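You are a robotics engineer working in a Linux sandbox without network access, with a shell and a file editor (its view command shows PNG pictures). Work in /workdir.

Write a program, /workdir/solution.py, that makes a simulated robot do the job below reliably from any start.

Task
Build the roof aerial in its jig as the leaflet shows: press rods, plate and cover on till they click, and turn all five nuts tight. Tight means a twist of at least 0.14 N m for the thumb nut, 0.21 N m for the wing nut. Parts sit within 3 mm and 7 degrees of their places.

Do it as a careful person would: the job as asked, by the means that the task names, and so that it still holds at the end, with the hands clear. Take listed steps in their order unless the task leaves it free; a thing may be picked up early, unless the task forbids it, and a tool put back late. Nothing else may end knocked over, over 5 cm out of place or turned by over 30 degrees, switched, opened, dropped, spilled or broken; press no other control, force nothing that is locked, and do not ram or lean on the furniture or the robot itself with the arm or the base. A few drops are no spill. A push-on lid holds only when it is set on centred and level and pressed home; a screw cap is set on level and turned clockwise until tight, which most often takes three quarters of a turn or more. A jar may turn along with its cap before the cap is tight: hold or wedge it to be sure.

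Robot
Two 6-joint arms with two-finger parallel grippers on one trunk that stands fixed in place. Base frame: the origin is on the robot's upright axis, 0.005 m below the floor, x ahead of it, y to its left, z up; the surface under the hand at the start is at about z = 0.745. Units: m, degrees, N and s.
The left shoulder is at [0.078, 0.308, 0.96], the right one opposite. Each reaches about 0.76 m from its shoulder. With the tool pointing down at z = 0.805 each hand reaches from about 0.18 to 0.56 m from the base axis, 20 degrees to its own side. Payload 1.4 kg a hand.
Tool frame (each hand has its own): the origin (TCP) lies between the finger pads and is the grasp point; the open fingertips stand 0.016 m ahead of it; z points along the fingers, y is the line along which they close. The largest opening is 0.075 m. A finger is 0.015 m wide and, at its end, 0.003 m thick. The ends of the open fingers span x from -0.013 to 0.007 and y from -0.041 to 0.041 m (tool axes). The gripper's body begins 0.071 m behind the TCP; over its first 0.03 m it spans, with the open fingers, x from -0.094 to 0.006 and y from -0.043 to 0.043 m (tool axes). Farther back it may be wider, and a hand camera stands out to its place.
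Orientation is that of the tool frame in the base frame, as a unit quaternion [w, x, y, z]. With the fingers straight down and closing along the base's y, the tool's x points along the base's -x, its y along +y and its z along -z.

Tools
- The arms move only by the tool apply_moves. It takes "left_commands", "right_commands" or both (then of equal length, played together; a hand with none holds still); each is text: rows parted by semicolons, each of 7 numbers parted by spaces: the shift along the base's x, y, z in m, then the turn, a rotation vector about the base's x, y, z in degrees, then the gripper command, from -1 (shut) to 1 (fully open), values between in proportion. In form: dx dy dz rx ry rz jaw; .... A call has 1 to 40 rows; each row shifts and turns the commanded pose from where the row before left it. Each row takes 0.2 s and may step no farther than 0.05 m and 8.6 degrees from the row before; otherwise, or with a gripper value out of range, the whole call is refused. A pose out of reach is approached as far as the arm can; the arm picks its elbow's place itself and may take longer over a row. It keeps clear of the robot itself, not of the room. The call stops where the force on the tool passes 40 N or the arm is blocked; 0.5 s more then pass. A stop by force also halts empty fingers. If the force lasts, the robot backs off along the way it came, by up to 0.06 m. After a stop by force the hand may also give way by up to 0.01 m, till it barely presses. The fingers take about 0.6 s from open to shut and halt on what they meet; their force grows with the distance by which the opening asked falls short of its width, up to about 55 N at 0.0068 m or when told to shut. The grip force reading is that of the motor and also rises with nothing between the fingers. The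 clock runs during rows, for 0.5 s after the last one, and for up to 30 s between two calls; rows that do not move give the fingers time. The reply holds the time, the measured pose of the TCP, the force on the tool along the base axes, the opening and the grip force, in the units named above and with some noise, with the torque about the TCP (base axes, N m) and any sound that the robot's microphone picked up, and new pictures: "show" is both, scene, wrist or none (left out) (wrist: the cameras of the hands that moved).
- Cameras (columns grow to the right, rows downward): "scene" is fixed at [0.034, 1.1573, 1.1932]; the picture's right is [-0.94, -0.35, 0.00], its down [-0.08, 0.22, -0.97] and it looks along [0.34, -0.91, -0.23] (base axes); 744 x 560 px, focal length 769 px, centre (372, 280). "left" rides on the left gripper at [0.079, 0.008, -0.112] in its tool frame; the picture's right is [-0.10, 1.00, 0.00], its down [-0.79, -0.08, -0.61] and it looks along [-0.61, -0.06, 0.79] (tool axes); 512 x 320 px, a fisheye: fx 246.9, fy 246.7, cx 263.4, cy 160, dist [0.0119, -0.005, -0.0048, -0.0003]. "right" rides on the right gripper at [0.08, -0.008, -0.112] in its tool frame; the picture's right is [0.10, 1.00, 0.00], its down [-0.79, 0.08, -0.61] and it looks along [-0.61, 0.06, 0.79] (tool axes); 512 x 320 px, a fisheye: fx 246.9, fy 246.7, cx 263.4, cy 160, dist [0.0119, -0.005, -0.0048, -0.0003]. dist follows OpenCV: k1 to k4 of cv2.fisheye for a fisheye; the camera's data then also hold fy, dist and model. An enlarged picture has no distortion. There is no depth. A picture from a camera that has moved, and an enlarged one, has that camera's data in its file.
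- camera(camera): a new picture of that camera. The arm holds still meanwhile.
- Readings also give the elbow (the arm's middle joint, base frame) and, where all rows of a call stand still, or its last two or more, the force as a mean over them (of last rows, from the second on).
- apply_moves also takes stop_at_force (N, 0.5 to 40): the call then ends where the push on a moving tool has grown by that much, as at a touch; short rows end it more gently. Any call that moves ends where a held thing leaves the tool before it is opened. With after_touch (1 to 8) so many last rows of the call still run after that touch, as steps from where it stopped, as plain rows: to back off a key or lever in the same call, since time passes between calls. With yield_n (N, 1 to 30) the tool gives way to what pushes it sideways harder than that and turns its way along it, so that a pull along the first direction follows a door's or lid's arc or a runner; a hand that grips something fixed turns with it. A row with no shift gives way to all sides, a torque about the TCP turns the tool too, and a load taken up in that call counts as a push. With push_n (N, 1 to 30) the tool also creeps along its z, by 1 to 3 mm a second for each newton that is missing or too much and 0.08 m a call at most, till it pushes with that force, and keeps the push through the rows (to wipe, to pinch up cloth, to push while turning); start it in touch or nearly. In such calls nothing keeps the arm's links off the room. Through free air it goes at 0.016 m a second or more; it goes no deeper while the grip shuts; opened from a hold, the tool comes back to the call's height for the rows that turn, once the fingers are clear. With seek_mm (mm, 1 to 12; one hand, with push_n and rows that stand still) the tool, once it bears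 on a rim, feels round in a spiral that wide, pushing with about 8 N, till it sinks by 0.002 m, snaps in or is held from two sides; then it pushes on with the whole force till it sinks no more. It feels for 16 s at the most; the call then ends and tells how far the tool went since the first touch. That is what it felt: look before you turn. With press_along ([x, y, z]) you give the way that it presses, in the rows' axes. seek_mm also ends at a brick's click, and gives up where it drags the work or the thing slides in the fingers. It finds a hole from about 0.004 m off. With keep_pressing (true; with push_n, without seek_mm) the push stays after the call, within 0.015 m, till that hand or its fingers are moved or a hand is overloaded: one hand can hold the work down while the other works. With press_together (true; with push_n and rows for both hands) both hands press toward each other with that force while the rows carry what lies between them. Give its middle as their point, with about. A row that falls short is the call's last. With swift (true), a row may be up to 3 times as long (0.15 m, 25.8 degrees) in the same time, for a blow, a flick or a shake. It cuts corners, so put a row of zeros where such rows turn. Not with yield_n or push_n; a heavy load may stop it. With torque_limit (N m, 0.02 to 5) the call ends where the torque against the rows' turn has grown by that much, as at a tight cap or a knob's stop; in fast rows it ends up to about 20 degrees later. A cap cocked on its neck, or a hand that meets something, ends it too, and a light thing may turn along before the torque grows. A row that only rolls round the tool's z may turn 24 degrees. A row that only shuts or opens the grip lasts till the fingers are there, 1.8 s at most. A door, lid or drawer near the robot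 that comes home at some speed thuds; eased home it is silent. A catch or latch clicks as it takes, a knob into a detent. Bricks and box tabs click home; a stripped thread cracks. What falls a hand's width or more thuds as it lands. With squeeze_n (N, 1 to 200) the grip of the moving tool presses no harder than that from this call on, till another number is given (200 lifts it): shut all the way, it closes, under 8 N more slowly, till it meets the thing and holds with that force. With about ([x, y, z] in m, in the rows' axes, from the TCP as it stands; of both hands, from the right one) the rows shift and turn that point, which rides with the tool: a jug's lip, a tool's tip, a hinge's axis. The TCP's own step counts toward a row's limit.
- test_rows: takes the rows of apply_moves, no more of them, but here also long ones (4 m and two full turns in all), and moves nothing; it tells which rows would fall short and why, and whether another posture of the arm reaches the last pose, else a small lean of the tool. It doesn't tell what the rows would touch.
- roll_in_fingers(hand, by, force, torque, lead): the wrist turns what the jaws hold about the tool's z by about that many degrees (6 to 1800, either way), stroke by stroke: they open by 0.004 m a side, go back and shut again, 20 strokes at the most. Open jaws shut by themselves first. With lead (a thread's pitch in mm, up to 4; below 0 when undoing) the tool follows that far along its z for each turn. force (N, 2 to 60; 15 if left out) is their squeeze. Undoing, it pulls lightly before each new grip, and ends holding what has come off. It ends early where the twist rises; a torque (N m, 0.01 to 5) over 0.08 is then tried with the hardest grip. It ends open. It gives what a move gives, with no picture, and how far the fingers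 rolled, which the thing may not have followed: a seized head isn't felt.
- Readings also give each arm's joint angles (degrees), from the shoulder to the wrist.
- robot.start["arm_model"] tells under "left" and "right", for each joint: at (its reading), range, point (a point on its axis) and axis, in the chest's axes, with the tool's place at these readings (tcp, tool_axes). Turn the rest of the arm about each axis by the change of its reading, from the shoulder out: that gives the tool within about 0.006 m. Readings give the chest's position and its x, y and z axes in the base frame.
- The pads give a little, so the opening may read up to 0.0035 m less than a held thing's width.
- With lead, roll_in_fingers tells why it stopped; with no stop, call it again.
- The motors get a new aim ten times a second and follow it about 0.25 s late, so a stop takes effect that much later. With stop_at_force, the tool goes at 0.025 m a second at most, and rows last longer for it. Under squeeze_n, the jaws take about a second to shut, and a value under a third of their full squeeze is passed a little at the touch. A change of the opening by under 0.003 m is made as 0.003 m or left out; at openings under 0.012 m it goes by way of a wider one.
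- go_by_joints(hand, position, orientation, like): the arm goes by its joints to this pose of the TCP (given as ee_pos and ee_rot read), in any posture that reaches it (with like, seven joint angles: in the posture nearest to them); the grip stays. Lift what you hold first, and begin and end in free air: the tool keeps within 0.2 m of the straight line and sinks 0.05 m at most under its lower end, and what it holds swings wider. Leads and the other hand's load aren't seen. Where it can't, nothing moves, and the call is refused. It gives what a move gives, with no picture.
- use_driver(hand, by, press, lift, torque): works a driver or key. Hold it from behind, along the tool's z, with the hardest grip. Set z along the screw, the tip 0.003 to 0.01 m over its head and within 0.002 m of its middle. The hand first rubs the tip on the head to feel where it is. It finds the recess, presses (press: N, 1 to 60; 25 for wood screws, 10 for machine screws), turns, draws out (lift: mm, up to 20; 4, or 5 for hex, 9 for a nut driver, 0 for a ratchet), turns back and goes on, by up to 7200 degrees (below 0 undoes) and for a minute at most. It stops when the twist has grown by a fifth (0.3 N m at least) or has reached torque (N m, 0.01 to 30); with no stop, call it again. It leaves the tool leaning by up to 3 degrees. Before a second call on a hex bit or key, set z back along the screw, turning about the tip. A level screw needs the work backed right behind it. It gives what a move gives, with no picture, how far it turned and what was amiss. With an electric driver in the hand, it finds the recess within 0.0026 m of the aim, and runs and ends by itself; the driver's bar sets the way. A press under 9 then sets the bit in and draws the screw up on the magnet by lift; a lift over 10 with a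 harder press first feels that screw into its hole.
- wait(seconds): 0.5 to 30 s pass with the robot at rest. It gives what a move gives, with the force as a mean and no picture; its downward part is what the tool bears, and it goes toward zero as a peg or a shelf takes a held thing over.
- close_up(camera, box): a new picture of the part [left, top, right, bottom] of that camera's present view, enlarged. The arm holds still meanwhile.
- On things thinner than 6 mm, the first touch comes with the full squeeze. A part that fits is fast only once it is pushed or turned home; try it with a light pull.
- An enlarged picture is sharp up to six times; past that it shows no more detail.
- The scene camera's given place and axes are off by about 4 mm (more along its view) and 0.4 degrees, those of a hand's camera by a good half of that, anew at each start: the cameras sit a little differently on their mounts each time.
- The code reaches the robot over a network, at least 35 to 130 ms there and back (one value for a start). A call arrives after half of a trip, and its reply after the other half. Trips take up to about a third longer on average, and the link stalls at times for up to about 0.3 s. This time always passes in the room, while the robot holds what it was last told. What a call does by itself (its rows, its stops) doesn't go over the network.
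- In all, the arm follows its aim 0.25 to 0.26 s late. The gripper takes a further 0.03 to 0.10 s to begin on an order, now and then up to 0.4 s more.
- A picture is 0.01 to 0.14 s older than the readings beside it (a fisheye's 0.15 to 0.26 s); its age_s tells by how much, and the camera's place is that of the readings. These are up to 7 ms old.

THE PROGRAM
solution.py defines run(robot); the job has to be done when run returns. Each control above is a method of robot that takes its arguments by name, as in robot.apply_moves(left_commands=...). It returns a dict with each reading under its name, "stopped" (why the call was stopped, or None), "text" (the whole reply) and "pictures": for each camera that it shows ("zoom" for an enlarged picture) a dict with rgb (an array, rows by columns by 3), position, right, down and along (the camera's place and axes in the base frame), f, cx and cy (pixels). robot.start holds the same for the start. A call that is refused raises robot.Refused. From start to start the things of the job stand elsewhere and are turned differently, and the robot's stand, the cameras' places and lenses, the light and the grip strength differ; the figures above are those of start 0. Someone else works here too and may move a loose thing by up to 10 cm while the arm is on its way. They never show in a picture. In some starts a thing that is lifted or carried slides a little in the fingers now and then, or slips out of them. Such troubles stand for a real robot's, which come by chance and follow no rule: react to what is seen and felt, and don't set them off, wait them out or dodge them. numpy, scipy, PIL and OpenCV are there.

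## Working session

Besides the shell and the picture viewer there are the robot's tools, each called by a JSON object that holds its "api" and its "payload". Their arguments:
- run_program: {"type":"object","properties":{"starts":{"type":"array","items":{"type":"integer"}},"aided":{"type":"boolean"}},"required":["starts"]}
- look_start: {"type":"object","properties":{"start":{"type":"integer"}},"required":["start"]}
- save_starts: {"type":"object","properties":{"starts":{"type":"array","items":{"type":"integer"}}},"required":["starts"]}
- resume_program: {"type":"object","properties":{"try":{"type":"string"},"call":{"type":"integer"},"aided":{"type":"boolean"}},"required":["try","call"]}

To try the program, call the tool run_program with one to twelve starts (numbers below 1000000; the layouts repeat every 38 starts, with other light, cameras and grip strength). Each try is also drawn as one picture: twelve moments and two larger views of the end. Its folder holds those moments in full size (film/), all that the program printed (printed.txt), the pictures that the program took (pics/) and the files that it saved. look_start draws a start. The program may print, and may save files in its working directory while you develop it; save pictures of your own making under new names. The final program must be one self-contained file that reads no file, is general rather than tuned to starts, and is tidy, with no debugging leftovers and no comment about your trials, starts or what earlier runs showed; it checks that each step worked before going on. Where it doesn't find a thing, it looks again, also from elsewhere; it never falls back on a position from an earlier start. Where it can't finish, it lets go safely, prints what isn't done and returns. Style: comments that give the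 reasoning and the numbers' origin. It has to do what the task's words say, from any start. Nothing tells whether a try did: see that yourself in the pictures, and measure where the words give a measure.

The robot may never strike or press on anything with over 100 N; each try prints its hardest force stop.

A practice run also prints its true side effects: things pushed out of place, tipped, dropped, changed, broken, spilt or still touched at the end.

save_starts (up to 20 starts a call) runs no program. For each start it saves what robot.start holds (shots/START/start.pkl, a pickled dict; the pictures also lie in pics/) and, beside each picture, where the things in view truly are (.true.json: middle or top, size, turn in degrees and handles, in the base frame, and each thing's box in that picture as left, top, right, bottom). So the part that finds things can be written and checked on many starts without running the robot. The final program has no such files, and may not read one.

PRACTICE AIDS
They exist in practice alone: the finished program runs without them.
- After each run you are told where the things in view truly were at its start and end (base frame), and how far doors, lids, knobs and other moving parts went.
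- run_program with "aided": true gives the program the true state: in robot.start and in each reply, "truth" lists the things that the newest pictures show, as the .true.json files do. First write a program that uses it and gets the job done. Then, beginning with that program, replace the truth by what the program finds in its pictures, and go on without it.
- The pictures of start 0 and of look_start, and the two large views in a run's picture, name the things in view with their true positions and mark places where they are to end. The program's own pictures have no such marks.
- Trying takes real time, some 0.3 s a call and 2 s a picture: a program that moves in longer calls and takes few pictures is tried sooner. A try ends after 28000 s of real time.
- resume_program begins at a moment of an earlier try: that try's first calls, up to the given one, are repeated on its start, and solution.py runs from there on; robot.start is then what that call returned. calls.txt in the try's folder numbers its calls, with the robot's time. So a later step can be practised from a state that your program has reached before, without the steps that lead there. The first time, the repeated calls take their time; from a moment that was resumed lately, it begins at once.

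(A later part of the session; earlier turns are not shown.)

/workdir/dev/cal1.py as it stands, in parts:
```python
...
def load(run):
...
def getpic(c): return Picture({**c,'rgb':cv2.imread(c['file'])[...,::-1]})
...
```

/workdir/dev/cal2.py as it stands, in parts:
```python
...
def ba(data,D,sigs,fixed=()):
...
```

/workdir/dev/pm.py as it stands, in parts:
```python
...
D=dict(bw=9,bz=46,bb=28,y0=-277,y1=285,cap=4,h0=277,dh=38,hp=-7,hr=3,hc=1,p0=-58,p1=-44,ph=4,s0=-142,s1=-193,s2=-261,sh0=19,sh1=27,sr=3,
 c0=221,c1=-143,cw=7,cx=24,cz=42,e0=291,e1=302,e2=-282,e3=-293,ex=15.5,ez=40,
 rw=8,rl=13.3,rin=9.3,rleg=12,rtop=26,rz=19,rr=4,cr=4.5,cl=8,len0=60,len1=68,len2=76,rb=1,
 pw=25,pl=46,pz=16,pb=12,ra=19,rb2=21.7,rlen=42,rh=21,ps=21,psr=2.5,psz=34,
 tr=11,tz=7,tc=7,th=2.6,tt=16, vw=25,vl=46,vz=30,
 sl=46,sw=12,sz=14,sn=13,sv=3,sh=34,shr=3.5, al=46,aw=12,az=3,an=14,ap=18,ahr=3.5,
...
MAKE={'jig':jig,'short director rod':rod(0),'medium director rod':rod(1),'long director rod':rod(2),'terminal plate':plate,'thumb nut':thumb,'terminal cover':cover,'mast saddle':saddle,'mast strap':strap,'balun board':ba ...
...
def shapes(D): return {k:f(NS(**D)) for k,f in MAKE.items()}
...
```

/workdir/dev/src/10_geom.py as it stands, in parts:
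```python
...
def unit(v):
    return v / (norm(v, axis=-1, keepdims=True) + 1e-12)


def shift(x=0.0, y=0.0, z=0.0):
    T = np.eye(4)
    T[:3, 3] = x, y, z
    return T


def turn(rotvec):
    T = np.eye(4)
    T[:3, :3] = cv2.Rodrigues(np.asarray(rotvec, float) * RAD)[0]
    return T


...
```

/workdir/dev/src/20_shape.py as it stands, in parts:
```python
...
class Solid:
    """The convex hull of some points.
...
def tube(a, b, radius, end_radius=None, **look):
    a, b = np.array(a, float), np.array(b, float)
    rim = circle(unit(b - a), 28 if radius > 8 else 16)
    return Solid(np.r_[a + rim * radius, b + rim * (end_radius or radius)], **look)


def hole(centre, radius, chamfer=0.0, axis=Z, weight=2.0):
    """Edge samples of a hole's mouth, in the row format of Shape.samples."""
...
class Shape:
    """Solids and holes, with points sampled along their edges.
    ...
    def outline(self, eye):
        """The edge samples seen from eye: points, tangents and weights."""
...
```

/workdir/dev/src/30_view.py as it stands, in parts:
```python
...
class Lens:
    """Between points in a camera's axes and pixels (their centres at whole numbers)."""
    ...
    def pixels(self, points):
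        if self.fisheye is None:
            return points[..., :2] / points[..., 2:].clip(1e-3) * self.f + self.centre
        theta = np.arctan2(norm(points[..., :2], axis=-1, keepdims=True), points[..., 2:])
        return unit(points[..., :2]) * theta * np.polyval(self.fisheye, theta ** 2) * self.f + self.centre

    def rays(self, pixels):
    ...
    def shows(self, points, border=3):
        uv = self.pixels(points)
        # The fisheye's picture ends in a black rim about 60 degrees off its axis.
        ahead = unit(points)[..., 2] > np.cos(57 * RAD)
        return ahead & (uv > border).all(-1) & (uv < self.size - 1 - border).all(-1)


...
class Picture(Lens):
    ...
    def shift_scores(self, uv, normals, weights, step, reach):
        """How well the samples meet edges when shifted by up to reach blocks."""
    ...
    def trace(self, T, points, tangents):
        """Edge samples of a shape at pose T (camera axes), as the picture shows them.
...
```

View /workdir/dev/a.png

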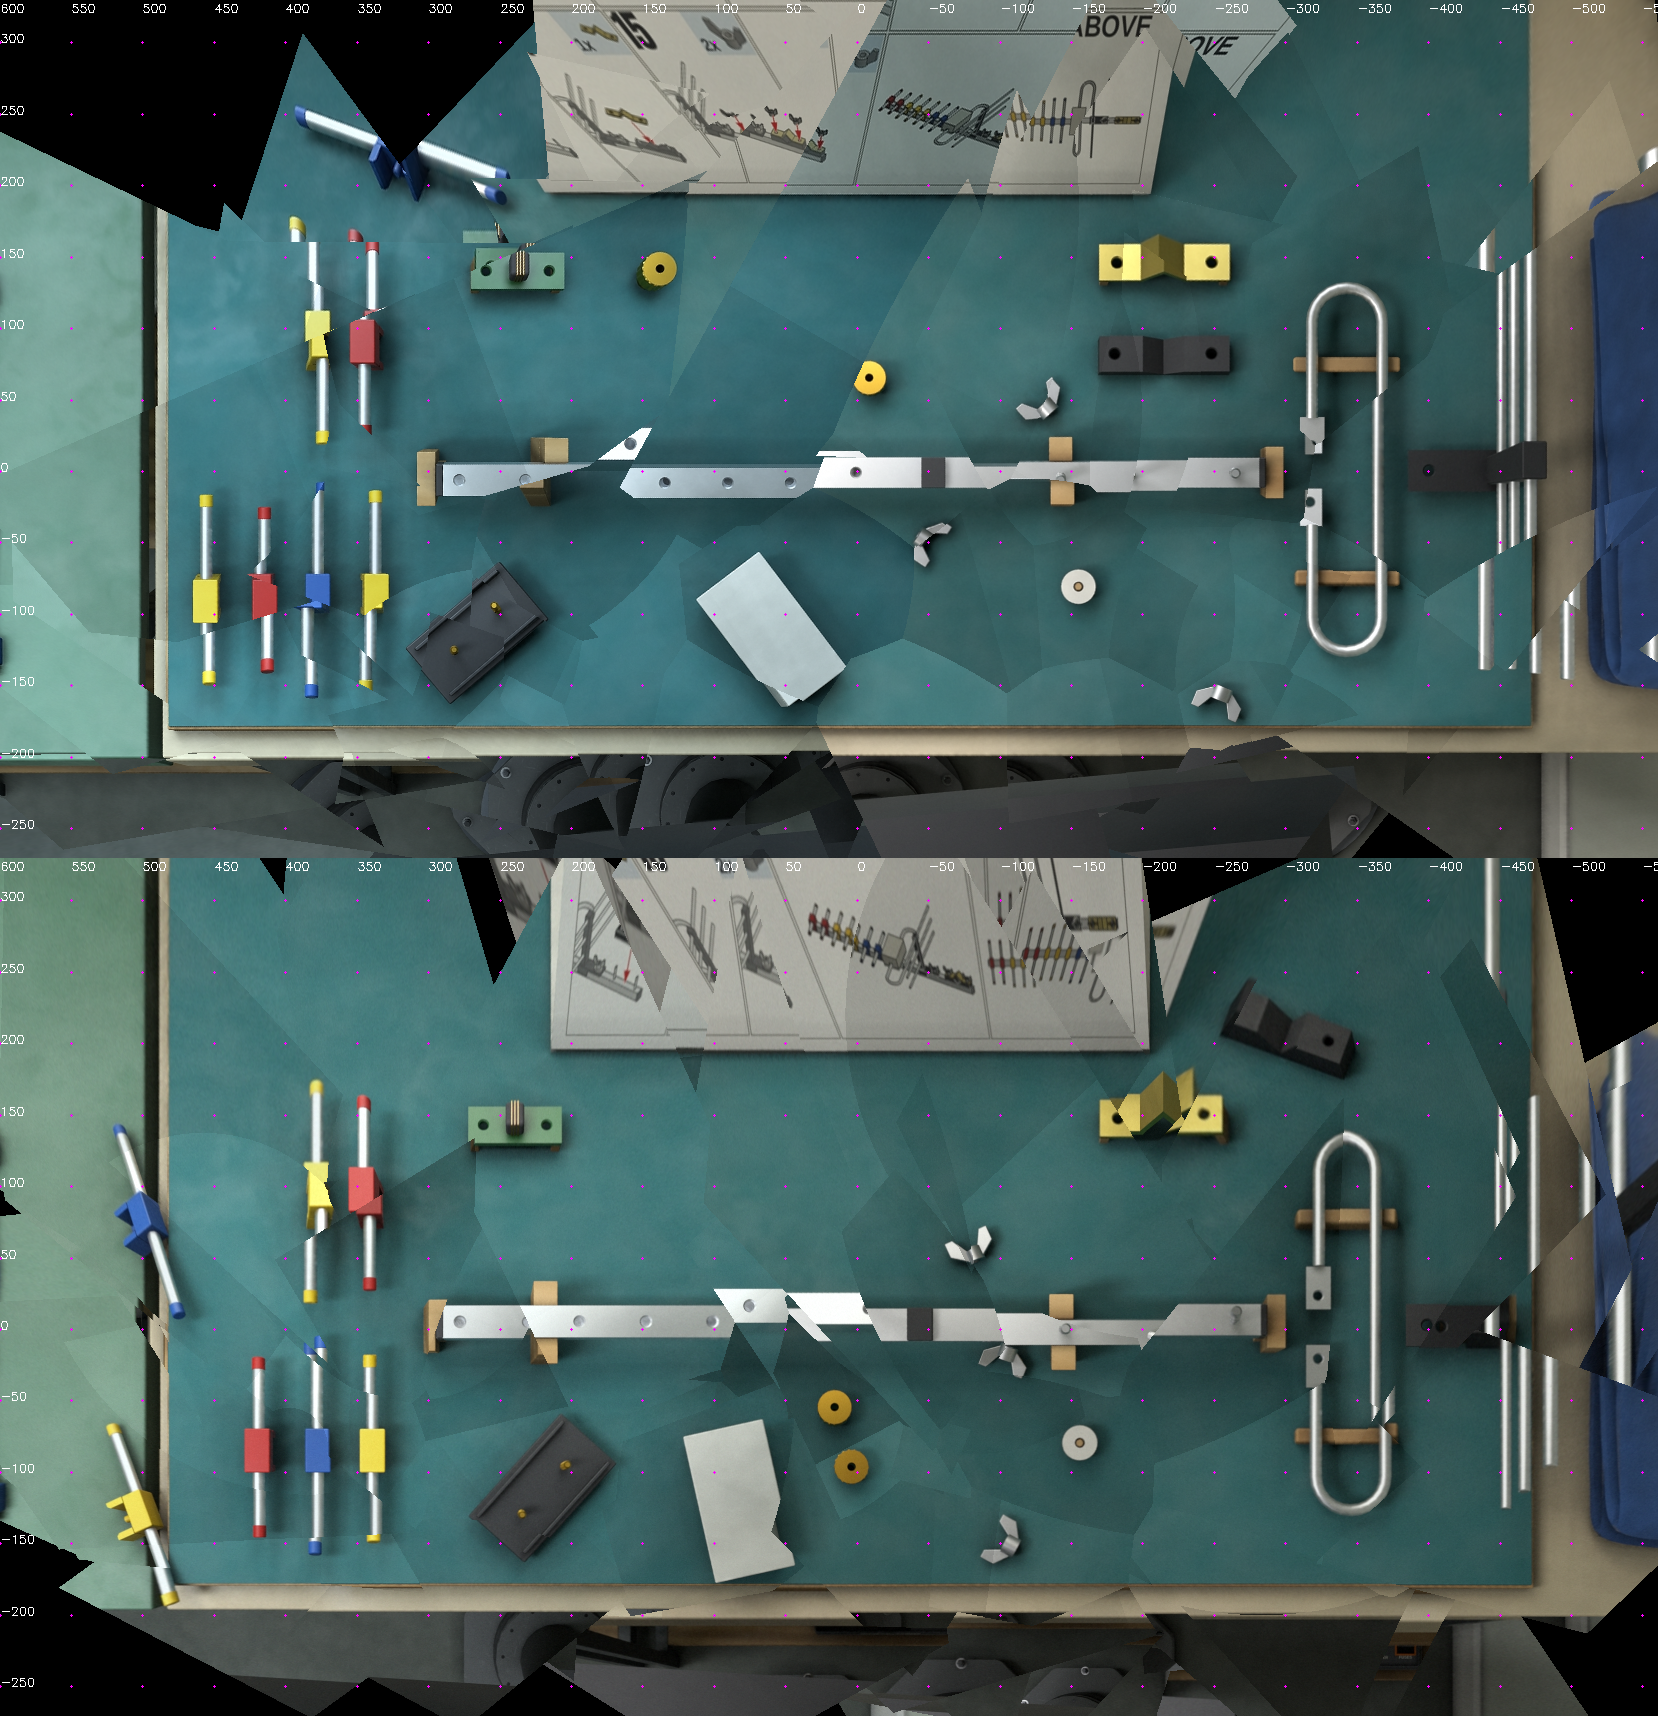

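View /workdir/dev/m.png

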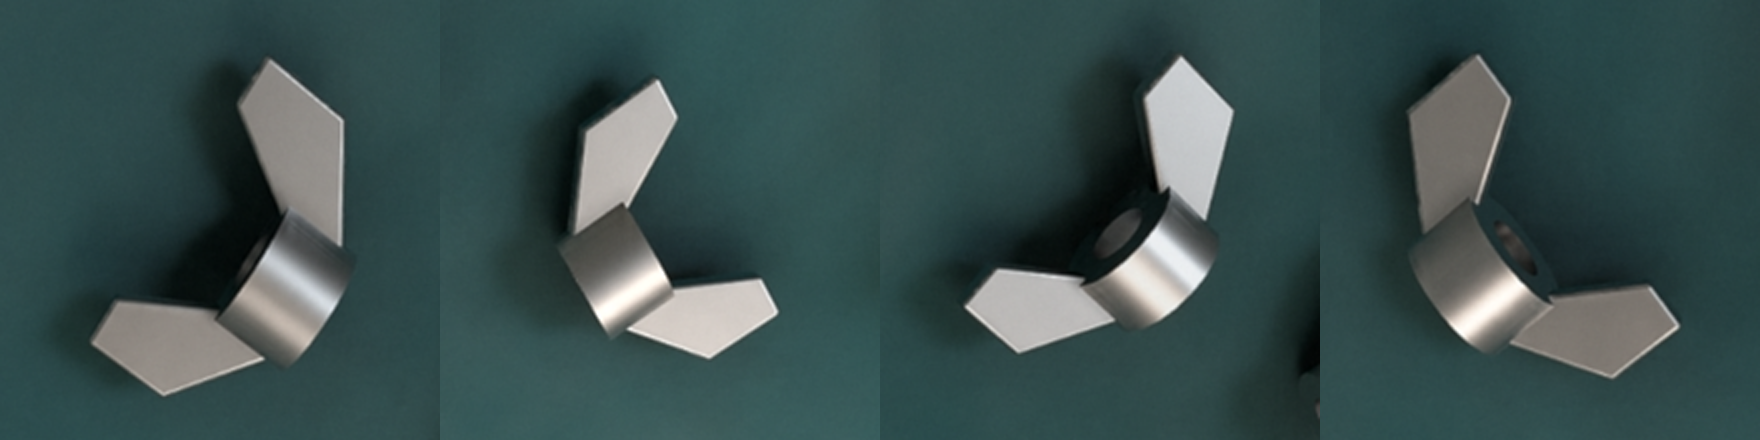

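```bash
cd /workdir/dev && cat >> pm.py <<'EOF'
D.update(nr=6.5,nz=8,nt=1.5,na=1.5,nb=17,nc=10,nd=17,ne=18.5,nf=12.5,ng=19,nh=8,nhr=3)
def wing(d): return Shape([tube((0,0,0),(0,0,d.nz),d.nr)]+[Solid([(g*x,y,z) for x,z in[(5,d.na),(d.nb,d.nc),(d.nd,d.ne),(d.nf,d.ng),(5,d.nh)] for y in(-d.nt,d.nt)]) for g in(-1,1)],[hole((0,0,d.nz),d.nhr,weight=1),hole((0,0,0),d.nhr,axis=-Z,weight=1)],1.)
MAKE['wing']=wing
EOF
cat > cal5.py <<'EOF'
from cal2 import *
import cal2
D.update(json.load(open('D.json'))); D.update(hc=0.8,hr=2.8,pb=12,az=3,uz=3,fb=10,fr=2.5,ra=19,rb2=21.5)
S=shapes(D)
runs=['../runs/004_start5','../runs/004_start10']
data=[pickle.load(open(r+'/cal2.pkl','rb')) for r in runs]
for (P,objs),seeds in zip(data,[[('wing',47,-120),('wing',-48,-38),('wing',-160,-243),('terminal cover',-110,60)],[('wing',52,-70),('wing',-150,-97),('terminal cover',-118,82)]]):
    J=objs[0][1]
    for n,x,y in seeds:
        cand=[(unit(v['T'][:3,3]-at(J,[x,y,0]))[2],v,c) for v in P if v['score']>.5 for c in v['pics'] if (lambda L,Q:L.shows(Q,70) and L.pixels(Q)[1]<340)(Lens({**c,'rgb':np.zeros((512,512))}),at(inv(v['T'])@J,[x,y,5.]))]
        _,v,c=max(cand,key=lambda a:a[0]); pic=getpic(c); best=[]
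        for yaw in range(0,360,6):
            T=J@shift(x,y,0)@turn(Z*yaw)@(shift(0,0,6)@turn(X*100)@shift(0,0,-10) if n=='wing' else np.eye(4)); M=inv(v['T'])@T
            p,t,w=S[n].outline(inv(M)[:3,3]); uv,nn,_=pic.trace(M,p,t); sc=pic.shift_scores(uv,nn,w/w.sum(),2,20); k=np.unravel_index(sc.argmax(),sc.shape)
            r=v['T'][:3,:3]@pic.rays(pic.pixels(M[:3,3])+(np.array(k[::-1])-20)*2); T[:3,3]=v['T'][:3,3]+r*(T[2,3]-v['T'][2,3])/r[2]; best.append((sc.max(),T))
        sc,T=max(best,key=lambda a:a[0]); print(n,sc); objs.append([n,T])
# drop samples with a close parallel neighbour
old=cal2.visible
def vis2(pic,C,h,objs,S,border=3):
    out=[]
    for i,p,t,w in old(pic,C,h,objs,S,border):
        uv,n,_=pic.trace(inv(C)@objs[i][1],p,t); d=uv[None]-uv[:,None]; a=abs((d*n[:,None]).sum(2))
        crowd=((a>.7)&(a<3.5)&(norm(d,axis=2)<6)&(abs(n@n.T)>.95)).any(1)
        out.append((i,p,t,w*np.where(crowd,.02,1)))
    return out
ba(data,D,(3,2),('dh','hc','pb','az','uz','fb','fr','ra','rb2','nt'))
cal2.visible=vis2
ba(data,D,(1.3,1,.8,.8),('dh',))
json.dump(D,open('D2.json','w'))
for r,d in zip(runs,data):
    pickle.dump(d,open(r+'/cal5.pkl','wb'))
    for n,T in d[1]:
        T=inv(d[1][0][1])@T
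        if n=='wing': print(n,T[:3,3],T[2,:3],np.sort(at(T,wing(NS(**D)).corners)[:,2])[:3])
EOF
time python3 cal5.py
```

```text
wing 0.6540744
wing 0.57557374
wing 0.61623883
terminal cover 0.7521723
wing 0.5476864
wing 0.60806596
terminal cover 0.78708184
3 0.834924479820762 0.8414161403417512
2 0.816404565990486 0.7082189197620148
bw=9.15, bz=45.45, bb=27.60, y0=-277.58?, y1=288.65?, cap=4.01, h0=279.46?, hp=-4.29?, hr=2.51, p0=-57.39?, p1=-43.44?, ph=5.05, s0=-142.44?, s1=-194.33?, s2=-262.29?, sh0=19.21?, sh1=28.21?, sr=2.74, c0=222.28?, c1=-142.26?, cw=7.00, cx=24.04, cz=41.52, e0=293.29?, e1=304.21?, e2=-282.02?, e3=-293.12?, ex=16.00, ez=39.43, rw=7.97, rl=13.77, rin=9.46, rleg=11.63, rtop=25.86, rz=19.48, rr=3.30, cr=4.08, cl=7.74, len0=60.24, len1=68.22, len2=76.16, rb=1.00?, pw=24.68, pl=45.81, pz=16.54, rlen=41.99, rh=21.54, ps=21.00, psr=2.29, psz=33.93?, tr=11.18, tz=6.32, tc=7.54, th=2.41, tt=15.61, vw=25.16, vl=46.02, vz=29.50, sl=46.08, sw=12.12, sz=13.19, sn=13.94, sv=3.10?, sh=33.96, shr=3.00, al=45.99, aw=11.91, an=14.83?, ap=17.35, ahr=2.95, ul=30.95, uw=11.62, uh=20.97, uhr=2.45, ucx=8.00?, ucy=5.46?, ucz=13.84?, wr=11.67, wz=3.21, whr=2.37, dy=23.53?, dy2=-22.89?, dt0=11.93, dt1=40.03, dtw=8.20, dtz=1.99, dh2=21.03, dhr=2.58, dr=3.08, dz=5.07, dx=102.79, dx0=39.91?, fw=13.86, f0=-34.41?, f1=35.88?, fz=13.54, fh=22.08?, fhr=3.12, fpw=8.72, fp0=-28.49?, fp1=-16.66?, fpz=110.03?, fr0=34.35?, fr1=68.53?, fr2=102.66?, fry=-22.84?, frl=135.43?, fl1=-3.91?, nr=6.46, nz=9.22, na=0.78, nb=16.21, nc=9.53, nd=16.19, ne=18.98, nf=11.16, ng=18.93?, nh=8.05?, nhr=3.14
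1.3 0.7950907090560236 0.4830209420051177
1 0.7817975569554078 0.42644728196988246
0.8 0.7678270364714839 0.413746688056878
0.8 0.7688735736363864 0.4133143598785728
bw=9.17, bz=45.69, bb=27.98, y0=-277.47?, y1=288.62?, cap=4.04, h0=279.58?, hp=-4.14?, hr=2.88, hc=0.17, p0=-57.14?, p1=-43.38?, ph=5.12, s0=-142.18?, s1=-194.10?, s2=-262.07?, sh0=19.20, sh1=28.26, sr=2.93, c0=222.36?, c1=-142.17?, cw=6.99, cx=24.03, cz=41.77, e0=293.35?, e1=304.25?, e2=-282.03?, e3=-293.06?, ex=16.02, ez=39.85, rw=8.01, rl=13.79, rin=9.27, rleg=11.98, rtop=26.03, rz=19.49, rr=3.84, cr=4.22, cl=7.72, len0=60.19, len1=68.19, len2=76.16, rb=1.00?, pw=24.89, pl=45.86, pz=16.74, pb=11.96, ra=18.82, rb2=21.10, rlen=42.01, rh=22.37, ps=21.01, psr=2.46, psz=34.00, tr=11.26, tz=6.92, tc=7.41, th=2.43, tt=15.93, vw=25.10, vl=46.02, vz=29.73, sl=46.01, sw=12.09, sz=13.44, sn=13.96, sv=3.45, sh=33.98, shr=3.36, al=46.18, aw=12.39, az=2.52, an=15.30, ap=17.39, ahr=3.29, ul=31.10, uw=12.22, uz=2.73, uh=20.97, uhr=2.94, ucx=8.01, ucy=5.72, ucz=14.36, wr=11.71, wz=3.86, whr=3.20, dy=23.52?, dy2=-22.79?, dt0=11.74, dt1=40.13, dtw=8.25, dtz=3.37, dh2=21.00, dhr=2.91, dr=3.07, dz=6.44, dx=102.51, dx0=39.93, fw=13.87, f0=-34.27?, f1=35.82?, fz=15.22, fb=11.47, fh=22.25?, fhr=3.55, fpw=8.59, fp0=-28.32?, fp1=-16.34?, fpz=111.29, fr=2.22, fr0=36.42, fr1=70.49, fr2=104.62, fry=-22.51?, frl=134.77?, fl1=-4.12?, nr=6.75, nz=9.36, nt=0.45, na=0.58, nb=16.37, nc=9.15, nd=16.40, ne=18.96, nf=11.02, ng=18.92, nh=8.38, nhr=3.12
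wing [  40.76 -135.39    6.64] [-0.    1.    0.05] [-0.1   0.39  0.4 ]
wing [-43.18 -41.72   6.95] [-0.01  1.    0.04] [0.2  0.55 0.7 ]
wing [-151.27 -257.43    6.95] [0.   1.   0.02] [0.2  0.41 0.7 ]
wing [ 47.38 -84.13   6.67] [0.   1.   0.05] [-0.08  0.39  0.43]
wing [-153.58 -110.88    7.16] [-0.    1.    0.03] [0.41 0.68 0.91]
real	2m15.526s
user	2m46.160s
sys	0m0.672s
```

```bash
cd /workdir; ls; ls dev dev/src runs; cat dev/src/10_geom.py dev/src/20_shape.py dev/src/30_view.py
```

```text
dev
pics
runs
shots
solution.py
start0
dev:
D.json
D2.json
__pycache__
a.png
c10.txt
cal1.py
cal2.py
cal3.py
cal4.py
cal5.py
lay.py
lay2.py
lib0.py
m.png
meas.py
meas2.py
mont.py
pm.py
sfm1.py
sfm2.py
src
t1.py
t2.py
t3.py
t4.py

dev/src:
10_geom.py
20_shape.py
30_view.py

runs:
002_start0
003_start0
004_start10
004_start5
005_start4
005_start5
006_start16
import itertools
import re

import cv2
import numpy as np
from scipy.spatial import ConvexHull
from scipy.spatial.transform import Rotation

# ----------------------------------------------------------------------------
# Poses: 4 x 4 matrices. Lengths are in mm and angles in degrees throughout;
# only the calls to the robot are in metres.
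# ----------------------------------------------------------------------------

X, Y, Z = np.eye(3)
RAD = np.pi / 180
norm = np.linalg.norm


def unit(v):
    return v / (norm(v, axis=-1, keepdims=True) + 1e-12)


def shift(x=0.0, y=0.0, z=0.0):
    T = np.eye(4)
    T[:3, 3] = x, y, z
    return T


def turn(rotvec):
    T = np.eye(4)
    T[:3, :3] = cv2.Rodrigues(np.asarray(rotvec, float) * RAD)[0]
    return T


def turn_about(point, rotvec):
    return shift(*point) @ turn(rotvec) @ shift(*-np.asarray(point))


def rotvec(T):
    return Rotation.from_matrix(T[:3, :3]).as_rotvec() / RAD


def inv(T):
    out = np.eye(4)
    out[:3, :3] = T[:3, :3].T
    out[:3, 3] = -T[:3, :3].T @ T[:3, 3]
    return out


def nudge(six):
    """The pose for a small shift (first three numbers) and turn (last three)."""
    T = turn(six[3:])
    T[:3, 3] = six[:3]
    return T


def as_six(T):
    return np.r_[T[:3, 3], rotvec(T)]


def carry(T):
    """The 6 x 6 matrix A with T @ nudge(v) = nudge(A @ v) @ T for small v."""
    R = T[:3, :3]
    x, y, z = T[:3, 3] * RAD
    A = np.zeros((6, 6))
    A[:3, :3] = A[3:, 3:] = R
    A[:3, 3:] = np.array([[0, -z, y], [z, 0, -x], [-y, x, 0]]) @ R
    return A


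def at(T, points):
    return np.asarray(points) @ T[:3, :3].T + T[:3, 3]


def angle(a, b):
    return np.arccos(np.clip(unit(a) @ unit(b), -1, 1)) / RAD


def bearing(v):
    return np.arctan2(v[1], v[0]) / RAD


def wrap(a, period=360):
    return (a + period / 2) % period - period / 2


# ----------------------------------------------------------------------------
# Shapes: unions of convex solids, whose edges are looked for in the pictures.
# ----------------------------------------------------------------------------

class Solid:
    """The convex hull of some points.

    bevel is the radius by which its edges are rounded off. weight tells how far
    its edges are trusted in a picture: bare metal mirrors the mat at its rim.
    """

    def __init__(self, points, bevel=0.0, weight=1.0):
        self.points = np.array(points, float)
        self.bevel, self.weight = bevel, weight
        self.hull = ConvexHull(self.points)
        self.planes = np.unique(self.hull.equations.round(5), axis=0)

    def edges(self):
        """Yields (one end, other end, one face's normal, other face's normal)."""
        hull = self.hull
        for i, neighbours in enumerate(hull.neighbors):
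            for k, j in enumerate(neighbours):
                n0, n1 = hull.equations[[i, j], :3]
                if i < j and n0 @ n1 < 0.9999:
                    a, b = self.points[np.delete(hull.simplices[i], k)]
                    yield a, b, n0, n1


def box(x, y, z, **look):
    """Each side is given as (from, to), or as a half width about zero."""
    spans = [(-s, s) if np.isscalar(s) else s for s in (x, y, z)]
    return Solid(list(itertools.product(*spans)), **look)


def circle(axis, count):
    u = unit(np.cross(axis, X if abs(axis[0]) < 0.9 else Y))
    a = np.arange(count)[:, None] * 2 * np.pi / count
    return np.cos(a) * u + np.sin(a) * np.cross(axis, u)


def tube(a, b, radius, end_radius=None, **look):
    a, b = np.array(a, float), np.array(b, float)
    rim = circle(unit(b - a), 28 if radius > 8 else 16)
    return Solid(np.r_[a + rim * radius, b + rim * (end_radius or radius)], **look)


def hole(centre, radius, chamfer=0.0, axis=Z, weight=2.0):
    """Edge samples of a hole's mouth, in the row format of Shape.samples."""
    rows = []
    for out in circle(axis, 20):
        slope = unit(axis - out)
        rims = [(radius + chamfer, 0, axis, slope)]
        if chamfer:
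            rims.append((radius, chamfer, slope, slope))
        for r, depth, n0, n1 in rims:
            p = centre + out * r
            rows.append([*(p - axis * depth), *np.cross(axis, out), *n0, *n1,
                         *(p + axis * 0.3), 0, weight * r * np.pi / 10 / len(rims), HOLE])
    return rows


CREASE, ROUND, HOLE = range(3)


class Shape:
    """Solids and holes, with points sampled along their edges.

    A sample's row: point, tangent, the two faces' normals, the point from which
    the line of sight is tested, bevel, weight (mm of trusted edge), kind.
    """

    def __init__(self, solids, holes=(), spacing=1.5):
        self.solids = solids
        faces = max(len(s.planes) for s in solids)
        self.planes = np.array([np.resize(s.planes, (faces, 4)) for s in solids])
        self.boxes = np.array([[s.points.min(0), s.points.max(0)] for s in solids])
        self.corners = np.concatenate([s.points for s in solids])
        self.middle = (self.corners.min(0) + self.corners.max(0)) / 2
        self.radius = norm(self.corners - self.middle, axis=1).max()
        rows = []
        for solid in solids:
            for a, b, n0, n1 in solid.edges():
                length = norm(b - a)
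                count = max(1, round(length / spacing / max(1, length / 30) ** 0.4))
                for t in (np.arange(count) + 0.5) / count:
                    p = a + (b - a) * t
                    rows.append([*p, *(b - a) / length, *n0, *n1, *p, solid.bevel,
                                 solid.weight * min(length / count, spacing * 1.5),
                                 ROUND if n0 @ n1 > 0.9 else CREASE])
        rows = np.array(rows)
        self.cloud = rows[np.unique((rows[:, :3] / 4).round(), axis=0, return_index=True)[1], :3]
        # Where two solids meet flush there is no edge to be seen.
        p, n0, n1 = rows[:, :3], rows[:, 6:9], rows[:, 9:12]
        covered = (self.distance(p + 0.2 * (n0 - n1)) < 0) | (self.distance(p - 0.2 * (n0 - n1)) < 0)
        rows = rows[(~covered | (rows[:, 17] == ROUND)) & (rows[:, 16] > 0)]
        self.samples = np.vstack([rows, *holes])

    def distance(self, points):
        """How far each point is outside (a lower bound); negative inside."""
        heights = self.planes[:, :, :3] @ points.T + self.planes[:, :, 3:]
        return heights.max(1).min(0)

    def hides(self, points, eye, margin=-0.1):
        """Which points' lines of sight pass through the shape grown by margin."""
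        sight = eye - points + 1e-9
        hidden = np.zeros(len(points), bool)
        for planes, (low, high) in zip(self.planes, self.boxes):
            a, b = (low - margin - points) / sight, (high + margin - points) / sight
            near = np.minimum(a, b).max(1).clip(0) < np.maximum(a, b).min(1).clip(None, 1)
            near = np.flatnonzero(near & ~hidden)
            if len(near):
                rate = sight[near] @ planes[:, :3].T + 1e-12
                t = (margin - planes[:, 3] - points[near] @ planes[:, :3].T) / rate
                hidden[near] = (np.where(rate < 0, t, 0).max(1).clip(0)
                                < np.where(rate > 0, t, 1).min(1).clip(None, 1))
        return hidden

    def outline(self, eye):
        """The edge samples seen from eye: points, tangents and weights."""
        s = self.samples
        sight = unit(eye - s[:, :3])
        f0, f1 = (sight * s[:, 6:9]).sum(1), (sight * s[:, 9:12]).sum(1)
        rim = (f0 > 0) != (f1 > 0)
        keep = np.flatnonzero(rim | (f0 > 0) & (s[:, 17] != ROUND))
        keep = keep[~self.hides(s[keep, 12:15], eye)]
        s, sight, rim = s[keep], sight[keep], rim[keep]
        # A rounded edge shows inside the sharp corner: where the line of sight
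        # grazes it on the rim, and along its middle elsewhere.
        both = s[:, 6:9] + s[:, 9:12]
        across = unit(np.cross(s[:, 3:6], sight))
        across *= np.sign((across * both).sum(1, keepdims=True))
        inward = both / (1 + (s[:, 6:9] * s[:, 9:12]).sum(1, keepdims=True))
        points = s[:, :3] + s[:, 15:16] * (np.where(rim[:, None], across, unit(both)) - inward)
        return points, s[:, 3:6], s[:, 16] * np.where(rim | (s[:, 17] == HOLE), 1, 0.6)


# ----------------------------------------------------------------------------
# Pictures
# ----------------------------------------------------------------------------

class Lens:
    """Between points in a camera's axes and pixels (their centres at whole numbers)."""

    def __init__(self, picture):
        self.f = np.array([picture["f"], picture.get("fy", picture["f"])])
        self.centre = np.array([picture["cx"], picture["cy"]]) - 0.5
        self.size = np.array(picture["rgb"].shape[1::-1])
        self.fisheye = np.r_[picture["dist"][::-1], 1] if picture.get("model") == "fisheye" else None

    def pixels(self, points):
        if self.fisheye is None:
            return points[..., :2] / points[..., 2:].clip(1e-3) * self.f + self.centre
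        theta = np.arctan2(norm(points[..., :2], axis=-1, keepdims=True), points[..., 2:])
        return unit(points[..., :2]) * theta * np.polyval(self.fisheye, theta ** 2) * self.f + self.centre

    def rays(self, pixels):
        flat = (pixels - self.centre) / self.f
        if self.fisheye is None:
            return unit(np.concatenate([flat, np.ones_like(flat[..., :1])], -1))
        theta = bent = norm(flat, axis=-1, keepdims=True)
        for _ in range(4):
            theta = bent / np.polyval(self.fisheye, theta ** 2)
        return np.concatenate([unit(flat) * np.sin(theta), np.cos(theta)], -1)

    def shows(self, points, border=3):
        uv = self.pixels(points)
        # The fisheye's picture ends in a black rim about 60 degrees off its axis.
        ahead = unit(points)[..., 2] > np.cos(57 * RAD)
        return ahead & (uv > border).all(-1) & (uv < self.size - 1 - border).all(-1)


def sample(image, uv):
    """The image's values at pixel positions (a two-dimensional array of them)."""
    return cv2.remap(image, uv.astype(np.float32), None, cv2.INTER_LINEAR,
                     borderMode=cv2.BORDER_REPLICATE)


class Picture(Lens):
    """A picture with its colour gradients."""

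    DIRECTIONS = 12

    def __init__(self, picture):
        super().__init__(picture)
        self.rgb = np.asarray(picture["rgb"], np.float32)
        # On a log scale an edge is as strong in the shade as in the light.
        self.log = np.log(self.rgb + 25)
        self.dx, self.dy, self.grain = self.gradients(cv2.GaussianBlur(self.log, (0, 0), 0.9))
        self.edge_maps = {}

    @staticmethod
    def gradients(image):
        dx = cv2.Scharr(image, -1, 1, 0, scale=1 / 32)
        dy = cv2.Scharr(image, -1, 0, 1, scale=1 / 32)
        return dx, dy, max(float(np.median(norm(dx[::3, ::3], axis=2))), 0.004)

    @staticmethod
    def edginess(across, along, grain):
        """From 0 to 1: how clearly squared gradients show an edge of one direction."""
        return across / (across + (5 * grain) ** 2) * (across / (across + along + 1e-12)) ** 3

    def edges_near(self, uv, normals, reach):
        """The clearest edges across each sample: their offsets (px) and clearness."""
        steps = np.arange(-reach, reach + 1)
        tangents = normals[:, ::-1] * [-1, 1]
        line = uv[:, None] + steps[:, None] * normals[:, None]
        dx, dy = (sum(sample(g, line + k * tangents[:, None]) for k in (-1.5, 0, 1.5)) / 3
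                  for g in (self.dx, self.dy))
        nx, ny = normals.T[:, :, None, None]
        across, along = ((dx * nx + dy * ny) ** 2).sum(2), ((dy * nx - dx * ny) ** 2).sum(2)
        size = np.sqrt(across)
        before, here, after = size[:, :-2], size[:, 1:-1], size[:, 2:]
        clear = self.edginess(across, along, self.grain)[:, 1:-1] * ((here >= before) & (here > after))
        offsets = steps[1:-1] + (0.5 * (after - before) / (2 * here - before - after).clip(1e-9)).clip(-1, 1)
        best = np.argsort(-clear, 1)[:, :6]
        return np.take_along_axis(offsets, best, 1), np.take_along_axis(clear, best, 1)

    def edge_map(self, step):
        """Per direction, how near an edge each block of step x step pixels is."""
        if step not in self.edge_maps:
            fine = max(1, step // 2)
            small = cv2.resize(self.log, None, fx=1 / fine, fy=1 / fine, interpolation=cv2.INTER_AREA)
            dx, dy, grain = self.gradients(cv2.GaussianBlur(small, (0, 0), 0.7))
            xx, xy, yy = (dx * dx).sum(2), (dx * dy).sum(2), (dy * dy).sum(2)
            maps = []
            for a in np.arange(self.DIRECTIONS) * np.pi / self.DIRECTIONS:
                c, s = float(np.cos(a)), float(np.sin(a))
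                across = c * c * xx + 2 * c * s * xy + s * s * yy
                m = cv2.dilate(self.edginess(across, xx + yy - across, 1.5 * grain), np.ones((3, 3)))
                m = cv2.resize(m, None, fx=fine / step, fy=fine / step, interpolation=cv2.INTER_AREA)
                # Taking off part of the local mean keeps clutter from matching everything.
                maps.append(m - 0.5 * cv2.blur(m, (11, 11)))
            self.edge_maps[step] = np.array(maps)
        return self.edge_maps[step]

    def shift_scores(self, uv, normals, weights, step, reach):
        """How well the samples meet edges when shifted by up to reach blocks."""
        maps = np.pad(self.edge_map(step), ((0, 0), (2 * reach + 2,) * 2, (2 * reach + 2,) * 2))
        windows = np.lib.stride_tricks.sliding_window_view(maps, (2 * reach + 1,) * 2, (1, 2))
        direction = np.round(np.arctan2(normals[:, 1], normals[:, 0]) / np.pi * self.DIRECTIONS)
        cell = (np.floor((uv + 0.5) / step) + reach + 2).astype(int)
        cell = cell.clip(0, np.array(windows.shape[2:0:-1]) - 1)
        picked = windows[direction.astype(int) % self.DIRECTIONS, cell[:, 1], cell[:, 0]]
        return np.tensordot(weights.astype(np.float32), picked, 1)

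    def trace(self, T, points, tangents):
        """Edge samples of a shape at pose T (camera axes), as the picture shows them.

        Returns their pixels, their normals, and by how many pixels each moves along
        its normal when the shape is nudged in its own axes.
        """
        seen = at(T, points)
        uv = self.pixels(seen)
        slope = np.stack([self.pixels(seen + 0.01 * axis) - uv for axis in T[:3, :3].T], 1) * 100
        normals = unit(np.einsum("nk,nkp->np", tangents, slope))[:, ::-1] * [-1, 1]
        by_shift = np.einsum("np,nkp->nk", normals, slope)
        return uv, normals, np.c_[by_shift, np.cross(points, by_shift) * RAD]
```

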